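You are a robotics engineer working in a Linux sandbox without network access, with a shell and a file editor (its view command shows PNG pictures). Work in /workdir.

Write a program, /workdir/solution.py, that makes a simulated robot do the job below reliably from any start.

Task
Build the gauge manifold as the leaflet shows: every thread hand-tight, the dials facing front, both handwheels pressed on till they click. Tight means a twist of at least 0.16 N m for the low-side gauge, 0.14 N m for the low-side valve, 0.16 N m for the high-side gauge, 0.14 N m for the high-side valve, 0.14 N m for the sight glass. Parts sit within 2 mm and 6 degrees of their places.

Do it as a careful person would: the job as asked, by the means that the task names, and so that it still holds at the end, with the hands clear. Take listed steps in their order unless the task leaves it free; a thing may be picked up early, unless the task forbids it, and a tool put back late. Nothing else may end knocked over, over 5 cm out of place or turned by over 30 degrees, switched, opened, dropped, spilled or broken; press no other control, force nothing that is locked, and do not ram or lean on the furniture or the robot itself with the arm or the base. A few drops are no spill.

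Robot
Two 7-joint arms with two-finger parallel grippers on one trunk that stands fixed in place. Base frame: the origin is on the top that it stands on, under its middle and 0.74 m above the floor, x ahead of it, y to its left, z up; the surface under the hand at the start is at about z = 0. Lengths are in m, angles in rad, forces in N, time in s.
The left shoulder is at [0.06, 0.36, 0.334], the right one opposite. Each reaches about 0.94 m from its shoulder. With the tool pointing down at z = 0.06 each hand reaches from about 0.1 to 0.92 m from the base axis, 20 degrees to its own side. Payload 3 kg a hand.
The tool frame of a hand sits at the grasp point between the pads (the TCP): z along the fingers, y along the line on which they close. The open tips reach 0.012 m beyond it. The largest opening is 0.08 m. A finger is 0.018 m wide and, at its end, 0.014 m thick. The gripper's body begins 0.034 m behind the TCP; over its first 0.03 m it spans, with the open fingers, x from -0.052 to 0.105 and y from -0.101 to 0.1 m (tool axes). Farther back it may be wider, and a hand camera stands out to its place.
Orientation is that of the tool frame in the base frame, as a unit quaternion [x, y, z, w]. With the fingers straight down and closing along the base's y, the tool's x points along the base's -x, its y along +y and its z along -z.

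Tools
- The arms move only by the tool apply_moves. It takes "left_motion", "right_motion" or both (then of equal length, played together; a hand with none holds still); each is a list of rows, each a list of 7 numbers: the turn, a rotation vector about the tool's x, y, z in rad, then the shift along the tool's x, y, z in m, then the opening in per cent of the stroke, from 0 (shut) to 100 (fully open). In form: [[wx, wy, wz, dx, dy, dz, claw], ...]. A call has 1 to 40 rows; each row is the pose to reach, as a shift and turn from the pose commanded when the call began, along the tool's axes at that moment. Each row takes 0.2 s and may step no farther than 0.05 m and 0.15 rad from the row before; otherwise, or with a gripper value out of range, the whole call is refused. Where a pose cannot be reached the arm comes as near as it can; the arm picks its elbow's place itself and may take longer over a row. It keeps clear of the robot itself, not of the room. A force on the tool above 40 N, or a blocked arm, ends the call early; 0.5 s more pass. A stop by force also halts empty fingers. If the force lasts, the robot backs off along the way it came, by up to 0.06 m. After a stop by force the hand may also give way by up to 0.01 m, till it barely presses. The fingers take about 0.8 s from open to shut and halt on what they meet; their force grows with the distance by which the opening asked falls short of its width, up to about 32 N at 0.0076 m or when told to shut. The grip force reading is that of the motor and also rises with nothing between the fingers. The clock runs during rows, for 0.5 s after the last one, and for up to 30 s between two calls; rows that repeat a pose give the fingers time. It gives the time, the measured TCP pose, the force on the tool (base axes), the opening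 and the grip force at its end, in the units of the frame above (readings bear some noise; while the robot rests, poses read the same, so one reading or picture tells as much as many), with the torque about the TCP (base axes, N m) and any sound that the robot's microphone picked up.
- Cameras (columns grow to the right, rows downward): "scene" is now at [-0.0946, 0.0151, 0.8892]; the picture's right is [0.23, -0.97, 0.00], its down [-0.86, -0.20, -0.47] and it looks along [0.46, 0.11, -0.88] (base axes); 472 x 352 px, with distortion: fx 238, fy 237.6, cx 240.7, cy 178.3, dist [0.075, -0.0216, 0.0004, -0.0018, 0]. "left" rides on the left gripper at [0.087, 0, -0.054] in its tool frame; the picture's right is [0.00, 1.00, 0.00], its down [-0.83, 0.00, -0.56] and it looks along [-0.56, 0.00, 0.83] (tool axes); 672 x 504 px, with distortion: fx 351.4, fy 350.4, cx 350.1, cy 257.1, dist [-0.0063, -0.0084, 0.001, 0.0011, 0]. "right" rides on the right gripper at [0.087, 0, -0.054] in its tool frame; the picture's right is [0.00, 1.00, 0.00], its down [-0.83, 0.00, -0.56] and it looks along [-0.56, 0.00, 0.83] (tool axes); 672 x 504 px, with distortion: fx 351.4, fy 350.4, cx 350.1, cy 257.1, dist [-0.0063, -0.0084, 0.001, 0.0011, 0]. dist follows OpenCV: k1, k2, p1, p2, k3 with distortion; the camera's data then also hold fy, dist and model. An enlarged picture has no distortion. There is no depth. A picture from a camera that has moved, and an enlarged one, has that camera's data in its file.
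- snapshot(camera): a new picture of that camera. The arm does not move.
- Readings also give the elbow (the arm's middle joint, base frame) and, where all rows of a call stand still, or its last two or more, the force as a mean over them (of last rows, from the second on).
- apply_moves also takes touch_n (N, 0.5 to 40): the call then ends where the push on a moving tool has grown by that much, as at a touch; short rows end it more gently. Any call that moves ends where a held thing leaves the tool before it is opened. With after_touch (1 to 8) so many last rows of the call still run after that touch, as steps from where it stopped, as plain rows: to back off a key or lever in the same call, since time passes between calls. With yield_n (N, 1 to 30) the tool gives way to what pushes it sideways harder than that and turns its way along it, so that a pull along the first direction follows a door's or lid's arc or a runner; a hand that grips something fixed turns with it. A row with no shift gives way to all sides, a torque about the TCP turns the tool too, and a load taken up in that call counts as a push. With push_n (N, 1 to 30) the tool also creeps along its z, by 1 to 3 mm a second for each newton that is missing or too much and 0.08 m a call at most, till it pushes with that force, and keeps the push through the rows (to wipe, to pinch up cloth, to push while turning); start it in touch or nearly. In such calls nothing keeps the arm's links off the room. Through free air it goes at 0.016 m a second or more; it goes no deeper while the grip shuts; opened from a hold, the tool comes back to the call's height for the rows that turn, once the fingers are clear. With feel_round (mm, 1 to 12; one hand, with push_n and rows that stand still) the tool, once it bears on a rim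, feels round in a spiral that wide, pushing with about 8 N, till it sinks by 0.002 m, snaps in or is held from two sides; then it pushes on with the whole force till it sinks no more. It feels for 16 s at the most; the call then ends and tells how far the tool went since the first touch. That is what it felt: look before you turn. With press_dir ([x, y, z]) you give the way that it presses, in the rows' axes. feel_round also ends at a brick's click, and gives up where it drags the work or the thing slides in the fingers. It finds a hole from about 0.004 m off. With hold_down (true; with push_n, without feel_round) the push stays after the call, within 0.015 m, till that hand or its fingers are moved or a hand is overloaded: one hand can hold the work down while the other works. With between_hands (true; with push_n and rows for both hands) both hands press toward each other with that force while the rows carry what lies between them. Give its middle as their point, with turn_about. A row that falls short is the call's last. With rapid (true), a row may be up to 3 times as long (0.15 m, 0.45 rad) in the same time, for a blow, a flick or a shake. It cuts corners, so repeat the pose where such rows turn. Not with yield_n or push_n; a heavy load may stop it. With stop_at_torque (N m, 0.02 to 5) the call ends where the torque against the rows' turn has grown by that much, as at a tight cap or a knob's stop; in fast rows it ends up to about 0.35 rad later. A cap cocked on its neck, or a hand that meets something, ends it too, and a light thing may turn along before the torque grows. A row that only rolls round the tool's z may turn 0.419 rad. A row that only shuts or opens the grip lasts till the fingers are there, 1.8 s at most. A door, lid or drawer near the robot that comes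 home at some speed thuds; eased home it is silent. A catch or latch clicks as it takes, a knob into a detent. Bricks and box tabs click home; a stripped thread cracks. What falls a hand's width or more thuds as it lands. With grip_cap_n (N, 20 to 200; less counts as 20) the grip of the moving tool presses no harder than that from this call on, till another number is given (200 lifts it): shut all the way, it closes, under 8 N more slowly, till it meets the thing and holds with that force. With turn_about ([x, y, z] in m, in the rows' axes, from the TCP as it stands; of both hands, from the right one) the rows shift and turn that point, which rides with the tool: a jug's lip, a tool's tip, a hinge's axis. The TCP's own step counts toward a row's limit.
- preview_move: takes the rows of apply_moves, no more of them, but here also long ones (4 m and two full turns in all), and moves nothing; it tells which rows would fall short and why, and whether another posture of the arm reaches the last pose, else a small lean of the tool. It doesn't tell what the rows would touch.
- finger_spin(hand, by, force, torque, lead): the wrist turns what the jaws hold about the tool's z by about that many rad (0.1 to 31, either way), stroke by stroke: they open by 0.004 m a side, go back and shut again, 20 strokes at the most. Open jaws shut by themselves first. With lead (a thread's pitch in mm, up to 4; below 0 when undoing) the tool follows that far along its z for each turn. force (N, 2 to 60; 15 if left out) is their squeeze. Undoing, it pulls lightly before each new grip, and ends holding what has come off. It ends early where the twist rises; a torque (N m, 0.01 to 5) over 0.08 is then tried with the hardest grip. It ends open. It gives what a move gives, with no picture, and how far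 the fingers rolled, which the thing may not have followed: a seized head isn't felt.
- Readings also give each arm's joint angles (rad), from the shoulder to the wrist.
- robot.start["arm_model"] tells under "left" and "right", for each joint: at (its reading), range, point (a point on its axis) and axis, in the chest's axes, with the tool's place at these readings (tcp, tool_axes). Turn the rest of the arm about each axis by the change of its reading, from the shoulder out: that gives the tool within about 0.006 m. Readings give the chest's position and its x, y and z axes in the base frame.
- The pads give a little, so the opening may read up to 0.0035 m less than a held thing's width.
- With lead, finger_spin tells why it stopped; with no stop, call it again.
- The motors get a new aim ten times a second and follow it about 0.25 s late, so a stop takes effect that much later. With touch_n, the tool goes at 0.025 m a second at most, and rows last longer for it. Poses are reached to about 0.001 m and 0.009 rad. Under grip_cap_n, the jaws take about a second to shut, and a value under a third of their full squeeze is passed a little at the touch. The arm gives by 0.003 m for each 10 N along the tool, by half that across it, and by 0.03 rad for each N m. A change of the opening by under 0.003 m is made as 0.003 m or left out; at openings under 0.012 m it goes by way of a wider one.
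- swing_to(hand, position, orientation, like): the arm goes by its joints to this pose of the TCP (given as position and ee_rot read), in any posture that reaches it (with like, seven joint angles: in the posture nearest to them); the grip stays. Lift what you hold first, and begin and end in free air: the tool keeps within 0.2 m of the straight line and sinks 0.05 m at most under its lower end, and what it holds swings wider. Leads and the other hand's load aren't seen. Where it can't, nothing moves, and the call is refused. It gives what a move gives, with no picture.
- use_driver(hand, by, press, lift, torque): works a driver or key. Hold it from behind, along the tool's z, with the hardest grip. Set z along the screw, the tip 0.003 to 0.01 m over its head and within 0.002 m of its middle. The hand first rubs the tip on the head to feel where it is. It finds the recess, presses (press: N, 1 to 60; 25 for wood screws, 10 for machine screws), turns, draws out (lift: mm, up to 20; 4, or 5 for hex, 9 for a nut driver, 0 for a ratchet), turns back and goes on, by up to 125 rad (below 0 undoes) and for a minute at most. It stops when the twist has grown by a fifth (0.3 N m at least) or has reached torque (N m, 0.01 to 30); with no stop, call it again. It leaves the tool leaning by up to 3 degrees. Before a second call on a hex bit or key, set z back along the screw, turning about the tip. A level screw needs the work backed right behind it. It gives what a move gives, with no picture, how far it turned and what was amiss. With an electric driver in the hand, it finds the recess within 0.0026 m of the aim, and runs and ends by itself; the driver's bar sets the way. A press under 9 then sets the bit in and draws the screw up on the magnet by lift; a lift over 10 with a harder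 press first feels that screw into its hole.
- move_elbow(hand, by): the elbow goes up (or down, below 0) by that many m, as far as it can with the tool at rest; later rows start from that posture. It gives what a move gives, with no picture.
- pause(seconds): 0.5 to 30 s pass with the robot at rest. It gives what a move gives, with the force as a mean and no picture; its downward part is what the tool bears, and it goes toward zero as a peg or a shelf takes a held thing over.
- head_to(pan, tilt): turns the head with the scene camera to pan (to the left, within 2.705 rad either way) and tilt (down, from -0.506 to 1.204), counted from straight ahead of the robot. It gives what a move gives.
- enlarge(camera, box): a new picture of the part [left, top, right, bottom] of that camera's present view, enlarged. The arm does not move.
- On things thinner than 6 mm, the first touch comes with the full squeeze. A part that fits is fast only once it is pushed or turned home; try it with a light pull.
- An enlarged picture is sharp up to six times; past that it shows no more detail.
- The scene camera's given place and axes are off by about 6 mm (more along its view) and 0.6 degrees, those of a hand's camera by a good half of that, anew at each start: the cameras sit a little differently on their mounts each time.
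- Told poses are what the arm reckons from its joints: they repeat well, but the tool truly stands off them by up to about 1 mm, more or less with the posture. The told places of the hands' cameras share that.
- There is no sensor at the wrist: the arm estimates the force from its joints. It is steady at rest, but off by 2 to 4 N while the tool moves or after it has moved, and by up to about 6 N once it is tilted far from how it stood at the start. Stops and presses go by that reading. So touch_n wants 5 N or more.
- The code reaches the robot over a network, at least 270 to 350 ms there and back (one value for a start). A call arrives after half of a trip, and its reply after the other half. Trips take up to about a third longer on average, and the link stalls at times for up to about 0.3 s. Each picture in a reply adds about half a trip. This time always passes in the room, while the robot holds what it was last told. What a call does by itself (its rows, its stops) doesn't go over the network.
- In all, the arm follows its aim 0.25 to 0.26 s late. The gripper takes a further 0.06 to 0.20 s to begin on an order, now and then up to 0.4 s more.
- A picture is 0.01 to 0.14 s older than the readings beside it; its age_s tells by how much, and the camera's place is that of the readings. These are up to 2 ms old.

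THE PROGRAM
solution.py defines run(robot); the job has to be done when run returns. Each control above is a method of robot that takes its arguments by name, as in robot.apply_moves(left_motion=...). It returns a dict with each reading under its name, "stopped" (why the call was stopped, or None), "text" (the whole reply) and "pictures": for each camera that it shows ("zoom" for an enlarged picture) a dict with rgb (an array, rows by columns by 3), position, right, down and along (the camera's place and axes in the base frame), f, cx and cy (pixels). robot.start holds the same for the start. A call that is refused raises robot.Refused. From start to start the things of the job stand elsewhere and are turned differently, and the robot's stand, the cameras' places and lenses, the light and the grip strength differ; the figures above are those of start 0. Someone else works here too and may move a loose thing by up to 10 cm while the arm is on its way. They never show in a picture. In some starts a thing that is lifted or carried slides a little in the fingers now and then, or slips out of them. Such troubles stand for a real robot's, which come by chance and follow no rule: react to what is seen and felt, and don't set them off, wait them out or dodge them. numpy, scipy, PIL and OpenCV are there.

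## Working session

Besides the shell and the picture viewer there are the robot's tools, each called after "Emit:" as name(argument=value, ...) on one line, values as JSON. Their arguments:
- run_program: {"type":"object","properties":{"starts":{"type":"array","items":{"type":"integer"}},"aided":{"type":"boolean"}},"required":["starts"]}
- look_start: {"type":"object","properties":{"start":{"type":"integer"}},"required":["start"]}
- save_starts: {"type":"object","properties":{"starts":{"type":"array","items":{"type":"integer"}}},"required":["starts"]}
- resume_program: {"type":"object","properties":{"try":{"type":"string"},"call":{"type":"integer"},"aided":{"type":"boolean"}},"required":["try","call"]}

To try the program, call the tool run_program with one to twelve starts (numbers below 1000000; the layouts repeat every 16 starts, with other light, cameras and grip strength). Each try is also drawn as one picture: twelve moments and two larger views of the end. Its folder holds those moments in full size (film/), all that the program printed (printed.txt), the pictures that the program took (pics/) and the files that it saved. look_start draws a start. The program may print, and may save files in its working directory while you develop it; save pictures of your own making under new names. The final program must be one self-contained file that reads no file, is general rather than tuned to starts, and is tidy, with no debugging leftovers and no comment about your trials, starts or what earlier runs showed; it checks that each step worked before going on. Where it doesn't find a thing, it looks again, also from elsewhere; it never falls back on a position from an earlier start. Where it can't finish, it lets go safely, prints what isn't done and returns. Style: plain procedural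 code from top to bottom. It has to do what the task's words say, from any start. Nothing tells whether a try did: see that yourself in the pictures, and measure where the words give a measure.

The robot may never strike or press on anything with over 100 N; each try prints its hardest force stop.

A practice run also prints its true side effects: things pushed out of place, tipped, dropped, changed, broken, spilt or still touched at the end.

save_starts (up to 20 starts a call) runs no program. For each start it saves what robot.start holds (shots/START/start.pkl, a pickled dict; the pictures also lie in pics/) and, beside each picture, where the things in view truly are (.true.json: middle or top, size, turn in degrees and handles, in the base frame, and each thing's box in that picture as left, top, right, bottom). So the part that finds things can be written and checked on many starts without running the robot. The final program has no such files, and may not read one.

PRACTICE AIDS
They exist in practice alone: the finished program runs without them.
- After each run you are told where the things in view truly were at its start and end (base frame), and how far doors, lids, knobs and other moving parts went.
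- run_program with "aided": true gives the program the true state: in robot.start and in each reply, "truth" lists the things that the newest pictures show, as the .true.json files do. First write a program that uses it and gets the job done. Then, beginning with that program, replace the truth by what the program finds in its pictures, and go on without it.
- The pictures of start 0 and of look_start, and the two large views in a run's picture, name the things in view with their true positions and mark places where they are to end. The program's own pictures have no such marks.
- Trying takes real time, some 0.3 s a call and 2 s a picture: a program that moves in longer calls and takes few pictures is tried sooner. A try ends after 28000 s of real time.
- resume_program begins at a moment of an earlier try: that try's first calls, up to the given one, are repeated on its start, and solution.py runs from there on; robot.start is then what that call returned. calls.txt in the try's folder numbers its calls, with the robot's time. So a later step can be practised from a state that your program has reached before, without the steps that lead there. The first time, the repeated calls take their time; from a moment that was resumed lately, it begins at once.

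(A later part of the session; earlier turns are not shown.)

```bash
cd /workdir && sed -n 490,1065p solution.py
```

```text
def photograph(camera, points=None, tiles=(1, 1)):
    """An enlarged picture that takes in the points (all of the view if none), joined from so many tiles."""
    lens = S["lens"][camera]
    limit = np.array(lens["rgb"].shape[1::-1])
    low, high = np.zeros(2), limit
    if points is not None:
        local = apply(inv(tool(camera) @ S["mount"][camera] if camera in HANDS else camera_in(lens)), points)
        flat = np.clip(local[:, :2] / np.maximum(local[:, 2:], 0.01), -1, 1)
        pixels = flat * (1 + lens["dist"][0] * (flat ** 2).sum(1, keepdims=True)) * lens["f"] + (lens["cx"], lens["cy"])
        low, high = np.clip(pixels.min(0), 0, limit), np.clip(pixels.max(0), 0, limit)
    size = limit * np.clip(((high - low) / tiles / limit).max() * (1.06 if max(tiles) > 1 else 1), 1 / 6, 1)
    shots = []
    for place in itertools.product(*map(range, tiles)):
        corner = np.clip(low + (high - low) * (np.array(place) + 0.5) / tiles - size / 2, 0, limit - size)
        shots.append(call("enlarge", camera=camera, box=np.r_[corner, corner + size].astype(int))["pictures"]["zoom"])
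    f = shots[0]["f"]
    centre = np.max([np.array([shot["cx"], shot["cy"]]) * f / shot["f"] for shot in shots], 0)
    shifts = [centre - np.array([shot["cx"], shot["cy"]]) * f / shot["f"] for shot in shots]
    rgb = np.zeros(np.r_[np.max(shifts, 0)[::-1] + shots[0]["rgb"].shape[:2], 3].astype(int), np.uint8)
    for shot, shift in zip(shots, shifts):
        cv2.warpAffine(np.ascontiguousarray(shot["rgb"]), np.c_[np.eye(2) * f / shot["f"], shift], rgb.shape[1::-1], rgb,
                       borderMode=cv2.BORDER_TRANSPARENT)
    picture = dict(camera=camera, told=camera_in(shots[0]), f=f, centre=centre, rgb=rgb)
    return dict(picture, hues=hues_in(picture))


def camera_of(picture):
    return picture["told"] @ S["fix"][picture["camera"]]


def project(camera, picture, points):
    local = (points - camera[:3, 3]) @ camera[:3, :3]
    return local[..., :2] / np.maximum(local[..., 2:], 0.01) * picture["f"] + picture["centre"]


def hues_in(picture):
    """How surely each pixel is red, blue or brass, after the greys are made neutral; the base plate's teal is no blue."""
    image = cv2.GaussianBlur(picture["rgb"].astype(np.float32), (0, 0), 0.7)
    few = image[::4, ::4].reshape(-1, 3)
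    greys = few[(np.ptp(few, axis=1) < 0.3 * few.max(1)) & (few.max(1) > 40) & (few.max(1) < 240)]
    gain = np.median(greys.mean(1, keepdims=True) / greys, axis=0) if len(greys) else np.ones(3)
    r, g, b = np.moveaxis(image * np.float32(gain), 2, 0)
    red = np.clip(((r - np.maximum(g, b)) / (r + 12) - 0.25) / 0.16, 0, 1)
    blue = np.clip(((b - np.maximum(r, g)) / (b + 12) - 0.17) / 0.16, 0, 1)
    brass = np.clip(((np.minimum(r, g) - b) / (np.maximum(r, g) + 12) - 0.13) / 0.1, 0, 1)
    if "bench" in S:
        plate = cv2.fillConvexPoly(np.zeros_like(blue), outline(camera_of(picture), picture, corners_of(placed(S["bench"], MANIFOLD[:1]))), 1)
        teal = np.clip((cv2.GaussianBlur(g - r, (0, 0), 1) / np.maximum(cv2.GaussianBlur(b - r, (0, 0), 1), 1) - 0.35) / 0.05, 0, 1)
        blue *= 1 - teal * cv2.dilate(plate, np.ones((9, 9)))
    return dict(red=red, blue=blue, brass=brass * (1 - red))


def outline(camera, picture, points):
    """The convex hull, in pixels, of a solid's corners; what lies behind the camera is cut off."""
    depth = (points - camera[:3, 3]) @ camera[:3, 2] - 0.03
    ahead, behind = depth > 0, depth <= 0
    share = depth[ahead, None] / (depth[ahead, None] - depth[behind])
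    cuts = points[ahead, None] + share[..., None] * (points[behind] - points[ahead, None])
    pixels = project(camera, picture, np.vstack([points[ahead], cuts.reshape(-1, 3)]))
    return cv2.convexHull(np.int32(np.round(pixels))) if len(pixels) else np.full((1, 1, 2), -9)


# ---------------------------------------------------------------- finding the bench and the leaflet

def rims(tops, holes):
    """Points on the rims of rectangles and holes, each with the level direction that leads off the top."""
    points, outward = [], []
    for x0, x1, y0, y1, z in tops:
        corners = np.array([(x0, y0, z), (x1, y0, z), (x1, y1, z), (x0, y1, z), (x0, y0, z)])
        for a, b in zip(corners, corners[1:]):
            for share in np.linspace(0.15, 0.85, 12 if norm(b - a) > 0.1 else 4):
                points.append(a + share * (b - a))
                outward.append(np.cross(b - a, Z) / norm(b - a))
    for x, y, z, radius in holes:
        for spoke in about(Z, np.arange(0, 360, 30))[:, :3, 0]:
            points.append((x, y, z) + radius * spoke)
            outward.append(-spoke)
    return np.array(points), np.array(outward)


def best_contrast(picture, poses, points, outward):
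    """Of many poses, the one at which the picture is most surely brighter inside the given rim than outside."""
    light = cv2.GaussianBlur(np.log(picture["rgb"][..., :2].mean(2, dtype=np.float32) + 10), (0, 0), 1)
    scores = []
    for some in np.array_split(poses, len(poses) // 4000 + 1):
        inner, outer = (cv2.remap(light, np.float32(project(camera_of(picture), picture, apply(some, points + offset * outward))),
                                  None, cv2.INTER_LINEAR, borderMode=cv2.BORDER_REPLICATE) for offset in (-0.0035, 0.0035))
        scores.append(np.clip(inner - outer, -0.25, 0.25).mean(1) / 0.25)
    scores = np.concatenate(scores)
    return poses[scores.argmax()], scores.max()


def grid(xs, ys, yaws=(0,)):
    x, y, yaw = np.reshape(np.meshgrid(xs, ys, yaws), (3, -1))
    return frame(np.c_[x, y, 0 * x], np.outer(np.radians(yaw), Z))


def find_bench(picture, poses):
    pose, score = best_contrast(picture, poses, *rims(TOPS[1:], HOLES))
    return pose if score > 0.3 else None


def find_leaflet(picture):
    up = about(Y, 29)[:3, 2]
    points = [Y * y for y in np.linspace(-0.2, 0.2, 20)] + [Y * side * 0.21 + up * z for side in (-1, 1) for z in np.linspace(0.01, 0.1, 8)]
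    poses = S["bench"] @ grid(np.arange(0.08, 0.24, 0.003), np.arange(-0.15, 0.15, 0.004), np.arange(-12, 12.1, 1))
    pose, score = best_contrast(picture, poses, np.array(points), np.array([-up] * 20 + [-Y] * 8 + [Y] * 8))
    return pose if score > 0.5 else None


def edges_near(picture, bench, reach):
    """Where the picture shows the bench's rims, sought so many pixels across each: pixels, normals, which were found."""
    if "smooth" not in picture:
        picture["smooth"] = np.sqrt(gaussian_filter(picture["rgb"].astype(float), (0.7, 0.7, 0)) + 5)
    points, outward = rims(TOPS, HOLES)
    pixels = project(camera_of(picture), picture, apply(bench, points))
    ahead = project(camera_of(picture), picture, apply(bench, points + 1e-4 * np.cross(Z, outward))) - pixels
    normals = ahead[:, ::-1] * (1, -1) / norm(ahead, axis=1)[:, None]
    steps = np.arange(-reach - 0.5, reach + 0.51, 0.25)
    line = pixels[:, None] + steps[:, None] * normals[:, None]
    values = np.stack([map_coordinates(picture["smooth"][..., c], line.T[::-1], order=1, mode="nearest").T for c in range(3)], 2)
    slope, steps = norm(values[:, 4:] - values[:, :-4], axis=2), steps[2:-2]
    peak = (slope * np.exp(-(steps / reach) ** 2 / 2)).argmax(1)
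    height = slope[np.arange(len(slope)), peak]
    weight = np.maximum(slope - 0.7 * height[:, None], 0) * (np.abs(steps - steps[peak, None]) < 1.6)
    offset = (weight * steps).sum(1) / (weight.sum(1) + 1e-9)
    inside = (pixels > 5).all(1) & (pixels < np.array(picture["rgb"].shape[1::-1]) - 5).all(1)
    return pixels + offset[:, None] * normals, normals, inside & (height > 0.3)


def align_cameras(pictures):
    """Fits the bench's pose and each camera's seat on its mount to the rims in the pictures; returns the misfit in pixels."""
    cameras = sorted({picture["camera"] for picture in pictures})
    spread = np.r_[0.05, 0.05, 0.0005, np.concatenate([np.repeat([0.002, 0.004], 3) * (1 if c in HANDS else 2) for c in cameras])]
    points, rough, values = rims(TOPS, HOLES)[0], S["bench"], np.zeros(len(spread))
    nearby = np.arange(-0.03, 0.0301, 0.0015)
    guesses = [best_contrast(picture, rough @ grid(nearby, nearby), *rims(TOPS[1:], HOLES))[0] for picture in pictures]

    def misfit(values, edges, tolerance):
        S["bench"] = rough @ frame((*values[:2], 0), Z * values[2])
        S["fix"].update({camera: frame(*values[3 + 6 * i:9 + 6 * i].reshape(2, 3)) for i, camera in enumerate(cameras)})
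        seen = apply(S["bench"], points)
        misses = np.concatenate([((project(camera_of(picture), picture, seen) - pixels) * normals).sum(1)[found]
                                 for picture, (pixels, normals, found) in zip(pictures, edges)])
        return np.r_[np.sign(misses) * tolerance * np.sqrt(np.log1p((misses / tolerance) ** 2)), values / spread]

    for reach, tolerances in ((4, (30, 3, 1)), (4, (1,)), (3, (0.7,)), (2, (0.5,)), (2, (0.5,))):
        edges = [edges_near(picture, guess, reach) for picture, guess in zip(pictures, guesses)]
        for tolerance in tolerances:
            values = least_squares(misfit, values, args=(edges, tolerance), x_scale=1e-3).x
        left_over = misfit(values, edges, 30)
        guesses = [S["bench"]] * len(pictures)
    return np.median(np.abs(left_over))


# ---------------------------------------------------------------- fitting a part's shape to pictures

def trusted(camera, picture, shape, name, points):
    """For a part's colour and for brass: how far each pixel counts, as other things may hide it or share that colour."""
    trust = np.ones((2,) + shape, np.float32)
    for pose, half, corners, is_round, paint in things(name):
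        local = apply(inv(pose), points)
        touch = np.clip(local, -half, half)
        if is_round:
            touch[:, :2] = local[:, :2] * np.minimum(1, half[0] / (norm(local[:, :2], axis=1)[:, None] + 1e-9))
        hides = (((apply(inv(pose), camera[None, :3, 3]) - touch) * (local - touch)).sum(1) < 0).any()
        likely = {PARTS[name][1]: [0, 1], "brass": [1, 0], "teal": [0.5, 1], "mirror": [0.3, 0.3], "any": [0.3, 0.3]}
        weights = [0, 0] if hides and paint != "any" else likely.get(paint)
        if weights:
            mask, polygon = np.zeros(shape, np.uint8), outline(camera, picture, apply(pose, corners))
            cv2.fillConvexPoly(mask, polygon, 1)
            cv2.polylines(mask, [polygon], True, 1, 3)
            if paint == "mirror" and not hides:
                cv2.fillConvexPoly(mask, outline(camera, picture, apply(pose, corners[1::2])), 0)
            trust[:, mask > 0] = np.minimum(trust[:, mask > 0], np.float32(weights)[:, None])
    return trust


def cut_out(picture, name, pose, span, pixels):
    """A square piece of a picture, span metres wide, as a camera aimed at the part would see it."""
    camera, points = camera_of(picture), visible_middles(name, pose)
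    ray = heart_of(name, pose) - camera[:3, 3]
    side = np.cross(camera[:3, 1], ray)
    aimed = camera.copy()
    aimed[:3, :3] = np.transpose([v / norm(v) for v in (side, np.cross(ray, side), ray)])
    piece = dict(camera=aimed, f=pixels * norm(ray) / span, centre=np.full(2, (pixels - 1) / 2))
    fine = (np.arange(3 * pixels) - (3 * pixels - 1) / 2) / 3 / piece["f"]
    source = np.float32(project(camera, picture, apply(aimed, np.dstack(np.meshgrid(fine, fine, 1)))))
    colour, brass, inside = (cv2.resize(cv2.remap(layer, source, None, cv2.INTER_LINEAR), (pixels, pixels), interpolation=cv2.INTER_AREA)
                             for layer in (picture["hues"][PARTS[name][1]], picture["hues"]["brass"], np.float32(picture["rgb"].any(2))))
    piece["seen"] = np.stack([colour * (PARTS[name][1] != "brass"), brass])
    piece["trust"] = trusted(aimed, piece, (pixels, pixels), name, points) * (inside > 0.99)
    piece["grid"] = np.float32(np.vstack([np.indices((pixels, pixels))[::-1].reshape(2, -1), np.ones(pixels ** 2)]))
    return piece


def heart_of(name, pose):
    """The middle of the part's length."""
    return pose[:3, 3] + pose[:3, 2] * corners_of(kind_of(name)["shape"])[:, 2].max() / 2


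def floor_under(name, pose):
    """The height below which a part that stands in a hole is hidden."""
    for x, y, z, _ in HOLES:
        foot = (inv(S["bench"]) @ pose)[:3, 3] - (x, y, z)
        if tilt_of(pose) < 15 and norm(foot[:2]) < 0.013 and -0.014 < foot[2] < 0:
            return z + S["bench"][2, 3]
    return -1


def visible_middles(name, pose):
    middles = apply(pose, np.array([solid[0][:3, 3] for solid in kind_of(name)["shape"]]))
    middles[:, 2] = np.maximum(middles[:, 2], floor_under(name, pose) + 0.004)
    return middles


def draw(piece, name, pose, floor=-1):
    """The part's colour and brass as the piece would show them."""
    camera, image = piece["camera"], np.zeros((2, piece["grid"].shape[1]), np.float32)
    for place, _, corners, _, paint in sorted(placed(pose, kind_of(name)["shape"]), key=lambda s: -norm(s[0][:3, 3] - camera[:3, 3])):
        points = apply(place, corners)
        points[:, 2] = np.maximum(points[:, 2], floor)
        hull = cv2.convexHull(np.float32(project(camera, piece, points)))[:, 0]
        normals = (np.roll(hull, -1, 0) - hull)[:, ::-1] * np.float32([1, -1])
        normals /= norm(normals, axis=1)[:, None] + 1e-9
        cover = np.clip(0.5 - (np.c_[normals, -(normals * hull).sum(1)] @ piece["grid"]).max(0), 0, 1)
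        image += cover * (np.float32([[paint == "colour"], [paint == "brass"]]) - image)
    return image.reshape(piece["seen"].shape)


def likeness(piece, name, pose):
    """From 0 to 1: how well the piece agrees with the part in that pose, in and just round its outline."""
    model = draw(piece, name, pose, floor_under(name, pose))
    near = cv2.dilate(model.max(0), np.ones((9, 9))) * np.maximum(piece["trust"], 0.4 * model if S["held"] else 0)
    hidden = max(0.3 * model.sum() - (model * near).sum(), 0)
    return 1 - ((near * np.abs(model - piece["seen"])).sum() + hidden) / ((near * (model + piece["seen"])).sum() + hidden + 1e-6)


def refine(name, pose, pictures, spread, axes=np.eye(3)):
    """Shifts and turns a pose till the part fits the pictures; returns it and its likeness in each picture.

    The spread tells how far it is expected to be off: along the axes in metres, then round them in radians.
    """
    size, heart, floor = kind_of(name)["size"], heart_of(name, pose), floor_under(name, pose)
    pieces = [cut_out(picture, name, pose, 1.15 * size, 80) for picture in pictures]
    units = np.r_[np.full(3, size / 150), np.full(3, 0.02)]

    def posed(values):
        return frame(heart + axes @ values[:3], axes @ values[3:]) @ frame(-heart) @ pose

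    def misfit(values, blur):
        layers = [layer for piece in pieces for layer in piece["trust"] * (draw(piece, name, posed(values), floor) - piece["seen"])]
        return np.concatenate([np.sqrt(blur) * cv2.GaussianBlur(layer, (0, 0), blur)[::2, ::2].ravel() for layer in layers] + [values / spread])

    values = np.zeros(6)
    for blur in (5, 2.5, 1.2):
< truncated lines 259-284 >
        wrong = sum(np.maximum(-trust * lack, (0.3 + 0.2 * trust) * lack).sum((1, 2)) for lack, trust in lacks)
        totals.append(wrong @ (1, 3) + 2e4 * intrusion(name, pose, MANIFOLD + RACKS + ROOM[:1]))
    return np.array(totals)


def swivelled(name, pose, pictures):
    """A gauge's pose, turned about its dial's axis till its stem fits the pictures best."""
    angles = np.arange(-180, 180, 6)
    poses = pose @ DIAL @ about(Z, angles) @ inv(DIAL)
    return poses[np.argmin(mismatches(name, pose, pictures, poses) + 0.12 * np.abs(angles))]


def lying(name, pose):
    """The pose raised or lowered till the part touches the table."""
    return along(Z, S["bench"][2, 3] - apply(pose, corners_of(kind_of(name)["shape"]))[:, 2].min()) @ pose


def resting_turns(name):
    """The ways in which a part can be turned when it lies on the bare table."""
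    return [about(Z, yaw) @ rest for rest in kind_of(name)["rests"]
            for yaw in ((0, 30) if abs(rest[2, 2]) > 0.99 and PARTS[name][0] != "gauge" else range(0, 360, 15))]


def any_turns(name):
    """Turns spread evenly over all the ways in which a part may lean on other things."""
    spins = range(0, 360, 30) if PARTS[name][0] == "gauge" else [0]
    return [about(Z, 137.5 * i) @ about(Y, np.degrees(np.arccos(height))) @ about(Z, spin)
            for i, height in enumerate(np.linspace(-0.99, 0.99, 80)) for spin in spins]


def guess_poses(name, near, pictures, slack, turns, ground=0):
    """The likeliest poses with one of these turns within slack of a pose, going by the pictures and the height of the ground."""
    kind, heart = kind_of(name), heart_of(name, near)
    pieces = [cut_out(picture, name, near, kind["size"] + 2 * slack, 64) for picture in pictures]
    shift = int(64 * slack / (kind["size"] + 2 * slack))
    gains = [np.pad(np.dstack(piece["trust"] * (2 * piece["seen"] - 1)), ((shift, shift), (shift, shift), (0, 0))) for piece in pieces]
    guesses = []
    for turn in turns:
        pose = frame(heart - heart_of(name, turn)) @ turn
        weight = np.outer(Z, Z) * 0.02
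        pull, score = weight @ (heart_of(name, lying(name, pose)) + ground * Z), 0
        for piece, gain in zip(pieces, gains):
            match = cv2.matchTemplate(gain, np.dstack(draw(piece, name, pose)), cv2.TM_CCORR)
            _, peak, _, place = cv2.minMaxLoc(match)
            ray = piece["camera"][:3, :3] @ np.r_[np.array(place) - shift, piece["f"]]
            across = np.eye(3) - np.outer(ray, ray) / (ray @ ray)
            weight, pull, score = weight + across, pull + across @ piece["camera"][:3, 3], score + peak
        guesses.append((score, frame(np.linalg.solve(weight, pull) - heart) @ pose))
    chosen = []
    for _, pose in sorted(guesses, key=lambda guess: -guess[0]):
        if len(chosen) < 4 and all(norm(turn_of(inv(pose) @ taken)) > 0.5 for taken in chosen):
            chosen.append(pose)
    return chosen


def best_fit(name, guesses, pictures, spread, axes=np.eye(3)):
    """The pose in which the part fits the pictures best, and its likeness; the first guess wins a near tie."""
    poses, scores = zip(*(refine(name, guess, pictures, spread, axes) for guess in guesses))
    best = np.argmax(np.mean(scores, 1) + 0.012 * (np.arange(len(poses)) == 0))
    return poses[best], np.mean(scores[best])


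def measure(name, near, pictures):
    """A part's pose from pictures of two sides, and its likeness in each; it stands straight unless they show that it leans."""
    spread = [0.01] * 3 + [0.3] * 3
    pose = best_fit(name, guess_poses(name, near, pictures, 0.02, resting_turns(name)) + [near], pictures, spread)[0]
    poses = [refine(name, guess, pictures, spread)[0] for guess in [pose] + guess_poses(name, pose, pictures, 0.025, any_turns(name))]
    if PARTS[name][0] == "gauge":
        poses[1:] = [refine(name, swivelled(name, guess, pictures), pictures, spread)[0] for guess in poses]
    pose = poses[np.argmin(mismatches(name, pose, pictures, poses) * np.r_[0.85, np.ones(len(poses) - 1)])]
    pose, scores = refine(name, pose, pictures, [0.005] * 3 + [0.15] * 3)
    if tilt_of(pose) < 15:
        middle = DIAL[:3, 3] if PARTS[name][0] == "gauge" else heart_of(name, np.eye(4))
        straight = frame(apply(pose, middle[None])[0], np.radians(yaw_of(pose)) * Z) @ frame(-middle)
        straight, likenesses = refine(name, straight, pictures, [0.005] * 3 + [0.001, 0.001, 0.15])
        if np.mean(likenesses) > np.mean(scores) - 0.025:
            return straight, likenesses
    return pose, scores


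def spot(name, picture):
    """Seeks a part anywhere on the table or the bench in one picture; returns (likeness, pose) of the candidates, the best first."""
    camera, kind = camera_of(picture), kind_of(name)
    trust = trusted(camera, picture, picture["rgb"].shape[:2], name, camera[None, :3, 3]) > 0.4
    colour = picture["hues"][PARTS[name][1]] * trust[0] * (PARTS[name][1] != "brass")
    marked = np.uint8((colour > 0.5) | (picture["hues"]["brass"] * trust[1] > 0.5))
    count, labels, stats, centres = cv2.connectedComponentsWithStats(cv2.morphologyEx(marked, cv2.MORPH_CLOSE, np.ones((5, 5))))
    found, grounds = [], np.arange(0.05, -0.001, -0.002)
    for blob in range(1, count):
        ray = camera[:3, :3] @ np.r_[(centres[blob] - picture["centre"]) / picture["f"], 1]
        depths = (grounds + 0.015 - camera[2, 3]) / min(ray[2], -0.01)
        points = camera[:3, 3] + np.outer(depths, ray)
        x, y, _ = apply(inv(S["bench"]), points)[-1]
        area = (depths[-1] / picture["f"]) ** 2 * (stats[blob, 4] if PARTS[name][1] == "brass" else colour[labels == blob].sum())
        if area < 0.03 * kind["size"] ** 2 or not -0.42 < x < 0.38 or abs(y) > 0.62:
            continue
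        perch = np.flatnonzero(gap(points - 0.01 * Z, placed(S["bench"], MANIFOLD[1:] + RACKS)) < 0.005)[:1]
        for i in {len(grounds) - 1, *perch}:
            near = frame(points[i] - heart_of(name, np.eye(4)))
            guesses = guess_poses(name, near, [picture], max(0.012, 0.5 * np.sqrt(area)), resting_turns(name), grounds[i])
            pose, score = best_fit(name, guesses, [picture], [0.01, 0.01, 0.001, 0.04, 0.04, 0.3])
            for mouth in racks(name) + [mouth_of(name)]:
                if tilt_of(pose) < 15 and norm(pose[:2, 3] - mouth[:2, 3]) < (0.014 if mouth[2, 3] < 0.03 else 0.006):
                    pose = frame(mouth[:3, 3] - kind["sink"] * Z, np.radians(yaw_of(pose)) * Z)
            found.append((score - 2 * grounds[i] - intrusion(name, pose, MANIFOLD + TESTER) / kind["size"], pose))
    return sorted(found, key=lambda candidate: -candidate[0])


# ---------------------------------------------------------------- looking for things

def viewpoints(hand, points, distances, name=None):
    """Postures from which the hand's camera looks at the points of a part: (cost, posture, direction of view), the best first.

    A gauge is not looked at edge on, as that shows neither its dial nor its stem.
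    """
    mount, solids = S["mount"][hand] @ S["fix"][hand], obstacles(name)
    tools = np.array([frame(points.mean(0)) @ about(Z, yaw) @ about(Y, 180 + lean) @ frame(-mount[:3, 3] - distance * mount[:3, 2])
                      for yaw in range(0, 360, 30) for lean in (-18, 0, 18) for distance in distances])
    cameras = tools @ mount
    sights = points + np.linspace(0.02, 1, 50)[:, None, None, None] * (cameras[:, None, :3, 3] - points)
    hidden = (gap(sights, solids).min(0) < 0).mean(1)
    angles, costs = postures(hand, tools[:, None], solids)
    costs += 6 * hidden + 3 * norm(cameras[:, :3, 3] - points.mean(0), axis=1) + S["doubt"] * S["dice"].random(len(costs))
    if name and PARTS[name][0] == "gauge":
        costs += 8 * np.maximum(0.6 - np.abs(cameras[:, :3, 2] @ S["at"][name][:3, 0]), 0)
    costs[clearance(tools, hand_balls(0.08), obstacles()) < 0.03] = np.inf
    return [(costs[i], angles[i], cameras[i, :3, 2]) for i in np.argsort(costs) if np.isfinite(costs[i])]


def differing(views, count):
    """The best views that are at least 35 degrees apart."""
    chosen = []
    for view in views:
        if len(chosen) < count and all(view[2] @ taken[2] < np.cos(np.radians(35)) for taken in chosen):
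            chosen.append(view)
    return chosen


def pictures_from(hand, views, points=None):
    park(other(hand))
    pictures = []
    for _, posture, _ in views:
        travel(hand, posture)
        pictures.append(photograph(hand, points))
    return pictures


def overview():
    """The work area as the scene camera sees it, with the arms out of the way."""
    for hand in HANDS:
        park(hand)
    if S["overview"][0] != S["reply"]["time_s"]:
        picture = photograph("scene", np.array([(x, y, 0) for x in (0.0, 0.62) for y in (-0.42, 0.56)]), (3, 2))
        S["overview"] = S["reply"]["time_s"], picture
    return S["overview"][1]


def set_up():
    """Finds the bench and the leaflet, aligns all three cameras on the bench, and notes where the parts lie."""
    scene = overview()
    bench = find_bench(scene, grid(np.arange(0.15, 0.5, 0.003), np.arange(-0.25, 0.35, 0.003)))
    if bench is None:
        raise Setback("the manifold is not to be seen")
    S["bench"] = bench
    scene["hues"] = hues_in(scene)
    S["leaflet"] = find_leaflet(scene)
    if S["leaflet"] is None:
        S["leaflet"] = bench @ along(X, 0.15)
    take_stock(scene)
    pictures = []
    for hand in HANDS:
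        views = []
        for y, distance in ((0.12, 0.25), (0, 0.25), (-0.12, 0.25), (0, 0.36)):
            target = apply(bench, np.array([(0, y + side * 0.07, TOP + 0.005) for side in (-1, 0, 1)]))
            views = differing(views[-2:] + viewpoints(hand, target, [distance]), len(views[-2:]) + 1)
            pictures += pictures_from(hand, views[-1:])
    if align_cameras(pictures + [scene]) > 0.7:
        raise Setback("the cameras could not be aligned on the manifold")
    leaflet = find_leaflet(scene)
    if leaflet is not None:
        S["leaflet"] = leaflet
    S["at"].clear()
    take_stock(scene)


def presence(name, picture):
    """How well the picture shows a part where it was last seen, and what share of it would be in view there."""
    pose, size = S["at"][name], kind_of(name)["size"]
    piece = cut_out(picture, name, pose, 1.15 * size, 80)
    model = draw(piece, name, pose, floor_under(name, pose))
    seen, scores = refine(name, pose, [picture], [0.001] * 3 + [0.02] * 3)
    return scores[0] * (norm(heart_of(name, seen) - heart_of(name, pose)) < 0.005), (model * piece["trust"]).sum() / model.sum()


def take_stock(picture):
    """Notes where the picture shows the loose parts, the large ones first, and forgets places that it shows empty."""
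    for name in (name for name in BY_SIZE if name not in S["done"]):
        score, in_view = presence(name, picture) if name in S["at"] else (0, 1)
        if score > 0.7:
            continue
        found = spot(name, picture)
        if found and found[0][0] > max(score + 0.1, 0.55):
            S["at"][name] = found[0][1]
            S["views"].pop(name, None)
        elif score < 0.4 and in_view > 0.5:
            S["at"].pop(name, None)
            S["views"].pop(name, None)


def look_closely(name):
    """Measures a part's pose from two sides; tells whether it is there."""
    near = S["at"][name]
    heart, size = heart_of(name, near), kind_of(name)["size"]
    points = visible_middles(name, near) + 0.003 * Z
    offers = [(hand, differing(viewpoints(hand, points, [0.2 + size / 3, 0.33], name), 2)) for hand in HANDS]
    hand, views = min(offers, key=lambda offer: sum(view[0] for view in offer[1]) + 50 * (2 - len(offer[1])) + (offer[0] in S["parked"]))
    if not views:
        return False
    pictures = pictures_from(hand, views, around(heart, size / 2 + 0.025))
    pose, scores = measure(name, near, pictures)
    if min(scores) < 0.5 - 0.08 * S["doubt"] or np.mean(scores) < 0.75 - 0.04 * S["doubt"]:
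        return False
    S["at"][name], S["views"][name] = pose, pictures
    return True


def search_pictures():
    """The overview first, then the work area piece by piece through the hands' cameras."""
    yield overview()
    for x, y in ((0.08, 0), (0.05, 0.28), (0.05, -0.25), (-0.13, 0.15), (-0.13, -0.2), (0.2, 0.42), (0.24, -0.26)):
        target = apply(S["bench"], np.array([(x, y, 0.02)]))
        offers = [(view, hand) for hand in HANDS for view in viewpoints(hand, target, [0.33, 0.42])[:1]]
        if offers:
            view, hand = min(offers, key=lambda offer: offer[0][0])
            yield pictures_from(hand, [view])[0]


def seek(name):
    """Searches for a part and measures its pose; tells whether it was found."""
    for picture in search_pictures():
        S["at"].pop(name, None)
        if picture["camera"] == "scene":
            take_stock(picture)
        for score, pose in spot(name, picture)[:2]:
            S["at"][name] = pose
            if score > 0.4 and look_closely(name):
                return True
        S["at"].pop(name, None)
    return False


def locate(name):
    """Makes sure of a part's pose, and searches for it if it is not where it was last seen."""
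    if not (name in S["views"] or name in S["at"] and look_closely(name) or seek(name)):
        raise Setback("it is not to be found")


def survey():
    """Brings the places of all loose parts up to date, so that the arms can keep clear of them; the tall gauges are measured."""
    take_stock(overview())
    for name in BY_SIZE:
        if name not in S["at"] or PARTS[name][0] == "gauge" and name not in S["views"] and not look_closely(name):
            seek(name)


def glance(hand, name, pose, spread, axes=np.eye(3)):
    """One picture of a part from where the hand is: the part's pose, its likeness and the picture."""
    picture = photograph(hand, around(heart_of(name, pose), kind_of(name)["size"] / 2 + 0.012))
    guesses = pose @ about(Z, [0, 20, -20] if PARTS[name][0] == "valve" else [0])
    if PARTS[name][0] == "gauge" and S["held"]:
        guesses = [along(Z, -slide) @ pose for slide in (0, 0.007, 0.014, 0.021)]
        guesses += [swivelled(name, guess, [picture]) for guess in guesses]
    return *best_fit(name, guesses, [picture], spread, axes), picture


def stands_in(name, mouth):
    """Whether the part stands in that hole, or on that stem."""
    pose = inv(mouth) @ S["at"][name]
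    return tilt_of(pose) < 14 and norm(pose[:2, 3]) < 0.004 and -0.015 < pose[2, 3] < -0.002


def confirm(hand, name, pose):
    """Checks that a part which was just let go is where it was put."""
    S["at"][name] = pose
    S["views"].pop(name, None)
    seen, score, picture = glance(hand, name, pose, [0.0005, 0.0005, 0.004, 0.02, 0.02, 0.2])
    if score > 0.7 and norm(seen[:2, 3] - pose[:2, 3]) < 0.003:
        S["at"][name], S["views"][name] = seen, [picture]
    locate(name)


# ---------------------------------------------------------------- choosing grips and places
```

```bash
cd /workdir && sed -n 1065,1310p solution.py
```

```text
# ---------------------------------------------------------------- choosing grips and places

def make_grips(kind):
    """Tool poses in the part's frame, each with the width between the pads, the opening to come with, and a cost.

    A rough grip does not hold the part square and serves only to move it about the table.
    """
    tilts, rows = range(-180, 180, 10), []
    if kind == "gauge":
        for slant, spin, tilt, back in itertools.product((-60, -50, -35, -20, 0, 20, 35, 50, 60), (0, 180), tilts, (0.004, 0.007, 0.012, 0.017)):
            if back < 0.008 + 0.0095 * abs(np.sin(np.radians(tilt))):
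                cost = 0.4 + abs(slant) / 50 + 100 * max(back - 0.007, 0)
                rows += [(DIAL[2, 3], slant, spin, 0, tilt, back, 0.063, 0.08 - less, cost + 80 * less) for less in (0, 0.008)]
        rows += [(DIAL[2, 3], 0, spin, 0, tilt, back, 0.026, 0.044, 0) for spin in (90, 270) for tilt in tilts for back in (0.012, 0.02)]
    for (low, high, across, cost), shift, tilt, back in itertools.product(KINDS[kind]["bands"], (0, -0.008, 0.008), tilts, (0.004, 0.0075)):
        height, skews = (low + high) / 2 + shift, (0, -12, 12) if cost == shift == 0 else (0,)
        x, _, z = apply(inv(along(Z, height) @ about(Y, 180 + tilt) @ along(Z, -back)), np.outer(np.linspace(low, high, 20), Z)).T
        bearing = np.mean((np.abs(x) < 0.0085) & (np.abs(z) < 0.0105)) * (high - low)
        if bearing > 0.004:
            cost += 20 * back + 60 * abs(shift) + 200 * max(0.009 - bearing, 0)
            rows += [(height, 0, spin, skew, tilt, back, across, across + 0.015 - less, cost + 80 * less + abs(skew) / 10)
                     for spin in range(0, 360, 90 if kind == "gauge" else 10) for skew in skews for less in (0, 0.007)]
    if kind != "gauge":
        corners = corners_of(KINDS[kind]["shape"])
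        middle = corners[:, 2].max() / 2
        for skew in (-90, -70, -50, -30, 30, 50, 70, 90):
            across = round(2 * np.abs((corners - middle * Z) @ about(X, skew)[:3, 1]).max(), 3)
            rows += [(middle, 0, spin, skew, tilt, 0.005, across, across + 0.013, 2.5 + (abs(skew) < 90))
                     for spin in range(0, 360, 20 if abs(skew) < 90 else 360) for tilt in tilts]
    height, slant, spin, skew, tilt, back, across, opening, cost = np.transpose(rows)
    poses = along(Z, height) @ about(X, slant) @ about(Z, spin) @ about(X, skew) @ about(Y, 180 + tilt) @ along(Z, -back)
    free = np.isfinite(crowding(poses, opening, KINDS[kind]["shape"]) + crowding(poses, across + 0.007, KINDS[kind]["shape"]))
    return dict(pose=poses[free], across=across[free], opening=opening[free], cost=cost[free], rough=skew[free] != 0)


def crowding(tools, openings, solids, least=0.0008):
    """A cost for the hand's nearness to the solids; infinite where it would come closer than the least gap."""
    costs = np.zeros(len(tools))
    for opening in np.unique(openings):
        balls, these = hand_balls(opening), openings == opening
        gaps = gap(apply(tools[these], balls[:, :3]), solids) - balls[:, 3]
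        fingers, palm = gaps[:, :2 * len(FINGER)].min(1), gaps[:, 2 * len(FINGER):].min(1)
        costs[these] = np.where(gaps.min(1) < least, np.inf, 120 * np.maximum(0.006 - fingers, 0) + 120 * np.maximum(0.012 - palm, 0))
    return costs


def way_cost(tools, openings, solids, rise):
    """The cost of bringing the hand to each pose along its fingers, and of its rising from there."""
    room, costs = placed(S["bench"], ROOM) + KEEP_OFF, np.zeros(len(tools))
    checks = [(tools, room, 0.0008, 0.3), (tools, solids, 0.0008, 1)]
    checks += [(poses, solids + room, least, 0.5) for poses, least in ((tools @ along(Z, -0.025), 0.002), (rise @ tools, 0.004), (tools @ HOVER, 0.008))]
    for poses, near, least, weight in checks:
        live = np.isfinite(costs)
        costs[live] += weight * crowding(poses[live], openings[live], near, least)
    return costs


def lean_cost(downward, most=72):
    lean = np.degrees(np.arccos(np.clip(downward, -1, 1)))
    return np.where(lean > most, np.inf, 0.6 * (lean / 45) ** 2)


def cheapest(costs, count):
    order = np.argsort(costs, axis=None)[:count]
    return np.unravel_index(order[np.isfinite(costs.ravel()[order])], costs.shape)


def levelled(name, pose):
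    """The pose of a round part that is not upright, turned about its own axis till its y is level."""
    if PARTS[name][0] == "gauge" or abs(pose[2, 2]) > 0.95:
        return pose
    return pose @ about(Z, np.degrees(np.arctan2(-pose[2, 1], -pose[2, 0])))


def chosen(table, which):
    return {key: column[which] for key, column in table.items()}


def alike(poses):
    """Groups of the poses that differ only by a shift along the table and a turn about the vertical."""
    groups = np.unique(poses[:, 2].round(4), axis=0, return_inverse=True)[1].ravel()
    return [np.flatnonzero(groups == group) for group in range(groups.max() + 1)]


def place_costs(name, grips, places):
    """For each grip and place: the place's own cost and that of the hand's lean there."""
    goals = places["pose"]
    loose = [solid for part, pose in S["at"].items() if part != name and part not in S["done"] for solid in placed(pose, kind_of(part)["shape"])]
    taken = gap(apply(goals, corners_of(kind_of(name)["shape"])), loose).min(1) < 0.002
    costs = lean_cost(-grips["pose"][:, :3, 2] @ goals[:, 2, :3].T, places["lean"]) + places["cost"] + S["doubt"] * S["dice"].random(len(goals))
    for these in alike(goals):
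        costs[np.ix_(np.isinf(crowding(goals[these[0]] @ grips["pose"], grips["opening"], ROOM[:1])), these)] = np.inf
    return np.where(taken | np.outer(grips["rough"], places["square"]), np.inf, costs)


def try_reach(name, hand, grips, poses, costs, count, rise):
    """Tries the cheapest pairs of a grip and a pose of the part: their grips, poses, whole costs and postures."""
    g, p = cheapest(costs + 2 * S["dice"].random(costs.shape), 12 * count)
    tools = poses[p] @ grips["pose"][g]
    totals = costs[g, p] + way_cost(tools, grips["opening"][g], things(name), rise)
    best = cheapest(totals + S["dice"].random(len(totals)), count)[0]
    ends = (tools[best] @ HOVER, rise @ tools[best])
    angles, extra = postures(hand, np.stack((tools[best],) + (ends[::-1] if rise is LIFT else ends), 1), obstacles())
    return g[best], p[best], totals[best] + extra, angles


def plan(name, start, places):
    """The best hand, grip and place to take a part from the start pose to; None if there is none.

    Without a start, the part is in the hand already. A round part on its head can be tipped over toward any side.
    Grips like those that have just failed cost more.
    """
    held, goals, dice = S["held"], places["pose"], S["dice"]
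    grips = S["grips"][PARTS[name][0]] if start is not None else {key: np.array([value]) for key, value in held["grip"].items()}
    on_head = start is not None and start[2, 2] < -0.95 and PARTS[name][0] != "gauge"
    grips = chosen(grips, np.tile(np.arange(len(grips["cost"])), 12 if on_head else 1))
    costs = grips["cost"] + S["doubt"] * dice.random(len(grips["cost"]))
    if start is not None:
        picks = levelled(name, start) @ about(Z, dice.uniform(0, 360, len(costs)) if on_head else 0) @ grips["pose"]
        costs += lean_cost(-picks[:, 2, 2])
        for change in (inv(failed) @ picks for failed in S["tried"]):
            costs += 3 * ((norm(change[:, :3, 3], axis=1) < 0.03) & (change[:, 2, 2] > 0.96) & (np.abs(change[:, 1, 1]) > 0.9))
        live = np.isfinite(costs)
        costs[live] += way_cost(picks[live], grips["opening"][live], things(name), LIFT)
        live = np.isfinite(costs)
        grips, picks, costs = chosen(grips, live), picks[live], costs[live]
    costs = costs[:, None] + place_costs(name, grips, places)
    jobs, untried = [], costs.min(1)
    for batch in range(7):
        some = cheapest(untried + batch * dice.random(len(untried)), 40)[0]
        untried[some] = np.inf
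        for hand in HANDS if start is not None else [held["hand"]]:
            reach = norm(goals[:, :2, 3] - S["arm"][hand]["points"][0, :2], axis=1)
            total = costs[some] + 10 * np.maximum(np.abs(reach - 0.5) - 0.15, 0) + 0.5 * (hand in S["parked"]) + S["doubt"] * dice.random()
            if start is not None:
                pick_postures, extra = postures(hand, np.stack([picks[some], LIFT @ picks[some], picks[some] @ HOVER], 1), obstacles())
                total += extra[:, None]
            for g, p, cost, posture in zip(*try_reach(name, hand, chosen(grips, some), goals, total, 100, ABOVE)):
                jobs.append(dict(cost=cost, hand=hand, grip=chosen(grips, some[g]), put=posture, goal=goals[p], depth=places["depth"][p]))
                if start is not None:
                    jobs[-1].update(posture=pick_postures[g], start=picks[some[g]])
        if any(job["cost"] < places["cost"].min() + 3 + 2 * batch for job in jobs):
            break
    return min((job for job in jobs if np.isfinite(job["cost"])), key=lambda job: job["cost"], default=None)


def onward_costs(name, poses, places):
    """For each of many poses, what it would cost to take the part from there to one of the places."""
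    results = np.full(len(poses), np.inf)
    for these in alike(poses):
        grips = S["grips"][PARTS[name][0]]
        picks = poses[these[0]] @ grips["pose"]
        costs = grips["cost"] + lean_cost(-picks[:, 2, 2]) + crowding(picks, grips["opening"], ROOM[:1])
        grips, costs = chosen(grips, np.isfinite(costs)), costs[np.isfinite(costs)]
        costs = costs[:, None] + place_costs(name, grips, places)
        for hand in HANDS:
            g, _, totals, _ = try_reach(name, hand, grips, places["pose"], costs, 200, ABOVE)
            order = np.argsort(totals)
            best = order[np.sort(np.unique(g[order], return_index=True)[1])[:5]]
            _, p, totals, _ = try_reach(name, hand, chosen(grips, g[best]), poses[these], np.tile(totals[best, None], len(these)), 300, LIFT)
            np.minimum.at(results, these[p], totals)
    return results


def places_in(name, mouths, yaws=range(0, 360, 15), lean=72):
    """The part's poses part way into these holes."""
    depth = min(kind_of(name)["sink"], 0.006)
    poses = np.array([mouth @ frame(-depth * Z, np.radians(yaw) * Z) for mouth in mouths for yaw in yaws])
    return dict(pose=poses, cost=np.zeros(len(poses)), depth=np.full(len(poses), depth),
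                lean=np.full(len(poses), lean), square=np.full(len(poses), True))


def spare_places(name):
    """The part's poses in the racks and on free patches of the table, the roomiest and handiest at the least cost.

    As a last resort it is put down leaning as it does now, and left to settle.
    """
    kind, held = kind_of(name), S["held"]
    rests = [(rest, 2 * min(rank, 2), rank > 0) for rank, rest in enumerate(kind["rests"]) if tilt_of(rest) < 120]
    now = tool(held["hand"]) @ held["pose"] if held else levelled(name, S["at"].get(name, kind["rests"][0]))
    if now[2, :3] @ kind["rests"][0][2, :3] < 0.97:
        rests.append((now, 5, False))
    points = (S["bench"] @ grid(np.arange(-0.22, 0.13, 0.015), np.arange(-0.3, 0.5, 0.015)))[:, :3, 3]
    room = np.minimum(gap(points + 0.01 * Z, things(name)) - kind["size"] / 2, points[:, 0] - 0.12)
    patches = []
    for i in np.argsort(-np.minimum(room, 0.06) + 0.1 * norm(points - S["bench"][:3, 3], axis=1)):
        if room[i] > 0.008 and len(patches) < 16 and all(norm(points[i] - points[j]) > 0.075 for j in patches):
            patches.append(i)
    rows = []
    for i, yaw, (rest, cost, square) in itertools.product(patches, range(0, 360, 30), rests):
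        pose = about(Z, yaw) @ rest
        cost += 20 * max(0.06 - room[i], 0) + 6 * max(norm(points[i] - S["bench"][:3, 3]) - 0.25, 0)
        rows.append((lying(name, frame(points[i] - heart_of(name, pose)) @ pose), cost, 0, 72, square))
    places = dict(zip(("pose", "cost", "depth", "lean", "square"), map(np.array, zip(*rows))))
    if racks(name):
        in_racks = places_in(name, racks(name))
        places = {key: np.concatenate([places[key], in_racks[key]]) for key in places}
    if name in S["at"]:
        places["cost"][norm(places["pose"][:, :3, 3] - S["at"][name][:3, 3], axis=1) < 0.05] = np.inf
    return places


def plan_over(name, height, opening, sweeps):
    """A hand, a posture and a tool pose straight over the part's place from which the tool can roll by one of the sweeps; or None."""
    tools = S["bench"] @ frame(PARTS[name][2][:2] + (height,)) @ about(Y, 180) @ about(Z, np.arange(0, 360, 15))
    crowd = way_cost(tools, np.full(len(tools), opening), things(name), ABOVE)
    offers = []
    for rank, sweep in enumerate(sweeps):
        costs = np.max([np.roll(crowd, -k) for k in range(sweep // 15 + 1)], 0) + 0.4 * rank
        chains = np.stack([tools @ about(Z, sweep * share) for share in (0.5, 1, 0.5, 0)] + [tools @ HOVER], 1)
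        for hand in HANDS:
            angles, extra = postures(hand, chains, obstacles(name))
            total = costs + extra + 0.5 * (hand in S["parked"]) + S["doubt"] * S["dice"].random(len(costs))
            offers.append((total.min(), hand, angles[total.argmin()], tools[total.argmin()], np.radians(sweep)))
    best = min(offers, key=lambda offer: offer[0])
    return best[1:] if np.isfinite(best[0]) else None


def plan_push(name):
    """A hand, a posture and the tool's first and last pose to shove a part into the open with shut fingers; or None."""
    dice, count = S["dice"], 12000
    own, shut = placed(S["at"][name], kind_of(name)["shape"]), np.zeros(count)
    ways, leans = about(Z, dice.uniform(0, 360, count))[:, :3, 0], dice.uniform(-50, 30, count)
    tips = max(own, key=lambda solid: solid[1].prod())[0][:3, 3] - 0.09 * ways + Z * dice.uniform(-0.012, 0.002, (count, 1))
    tools = frame(tips) @ about(Z, dice.uniform(0, 360, count)) @ about(Y, 180 + leans) @ along(Z, -0.012)
    for _ in range(4):
        tools = frame(ways * (clearance(tools, hand_balls(0)[:2 * len(FINGER)], own) - 0.004)[:, None]) @ tools
    shifts = ways * dice.uniform(0.03, 0.09, (count, 1))
    rooms = gap(corners_of(own)[::5] + np.linspace(0, 1, 7)[:, None, None, None] * shifts[:, None], things(name)).min(2)
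    costs = 600 * (rooms[0] - rooms.min(0)) + 150 * np.maximum(0.035 - rooms[-1], 0) + (leans / 45) ** 2
    overhead = gap(np.r_[heart_of(name, S["at"][name])[:2], 0.07] + np.vstack([0 * Z, shifts]), things(name))
    costs += 300 * np.maximum(min(overhead[0], 0.07) - overhead[1:], 0) + way_cost(tools, shut, things(), ABOVE)
    for share in (0.2, 0.4, 0.6, 0.8, 1):
        live = np.isfinite(costs)
        costs[live] += 0.3 * crowding(frame(share * shifts[live]) @ tools[live], shut[live], obstacles(name))
    best = cheapest(costs, 80)[0]
    ends, jobs = frame(shifts[best]) @ tools[best], []
    for hand in HANDS:
        angles, extra = postures(hand, np.stack([ends, tools[best], tools[best] @ HOVER], 1), obstacles())
        jobs += [dict(cost=cost, hand=hand, posture=posture, start=start, end=end)
                 for cost, posture, start, end in zip(costs[best] + extra, angles, tools[best], ends) if cost < 12]
    return min(jobs, key=lambda job: job["cost"], default=None)


# ---------------------------------------------------------------- handling the parts
```

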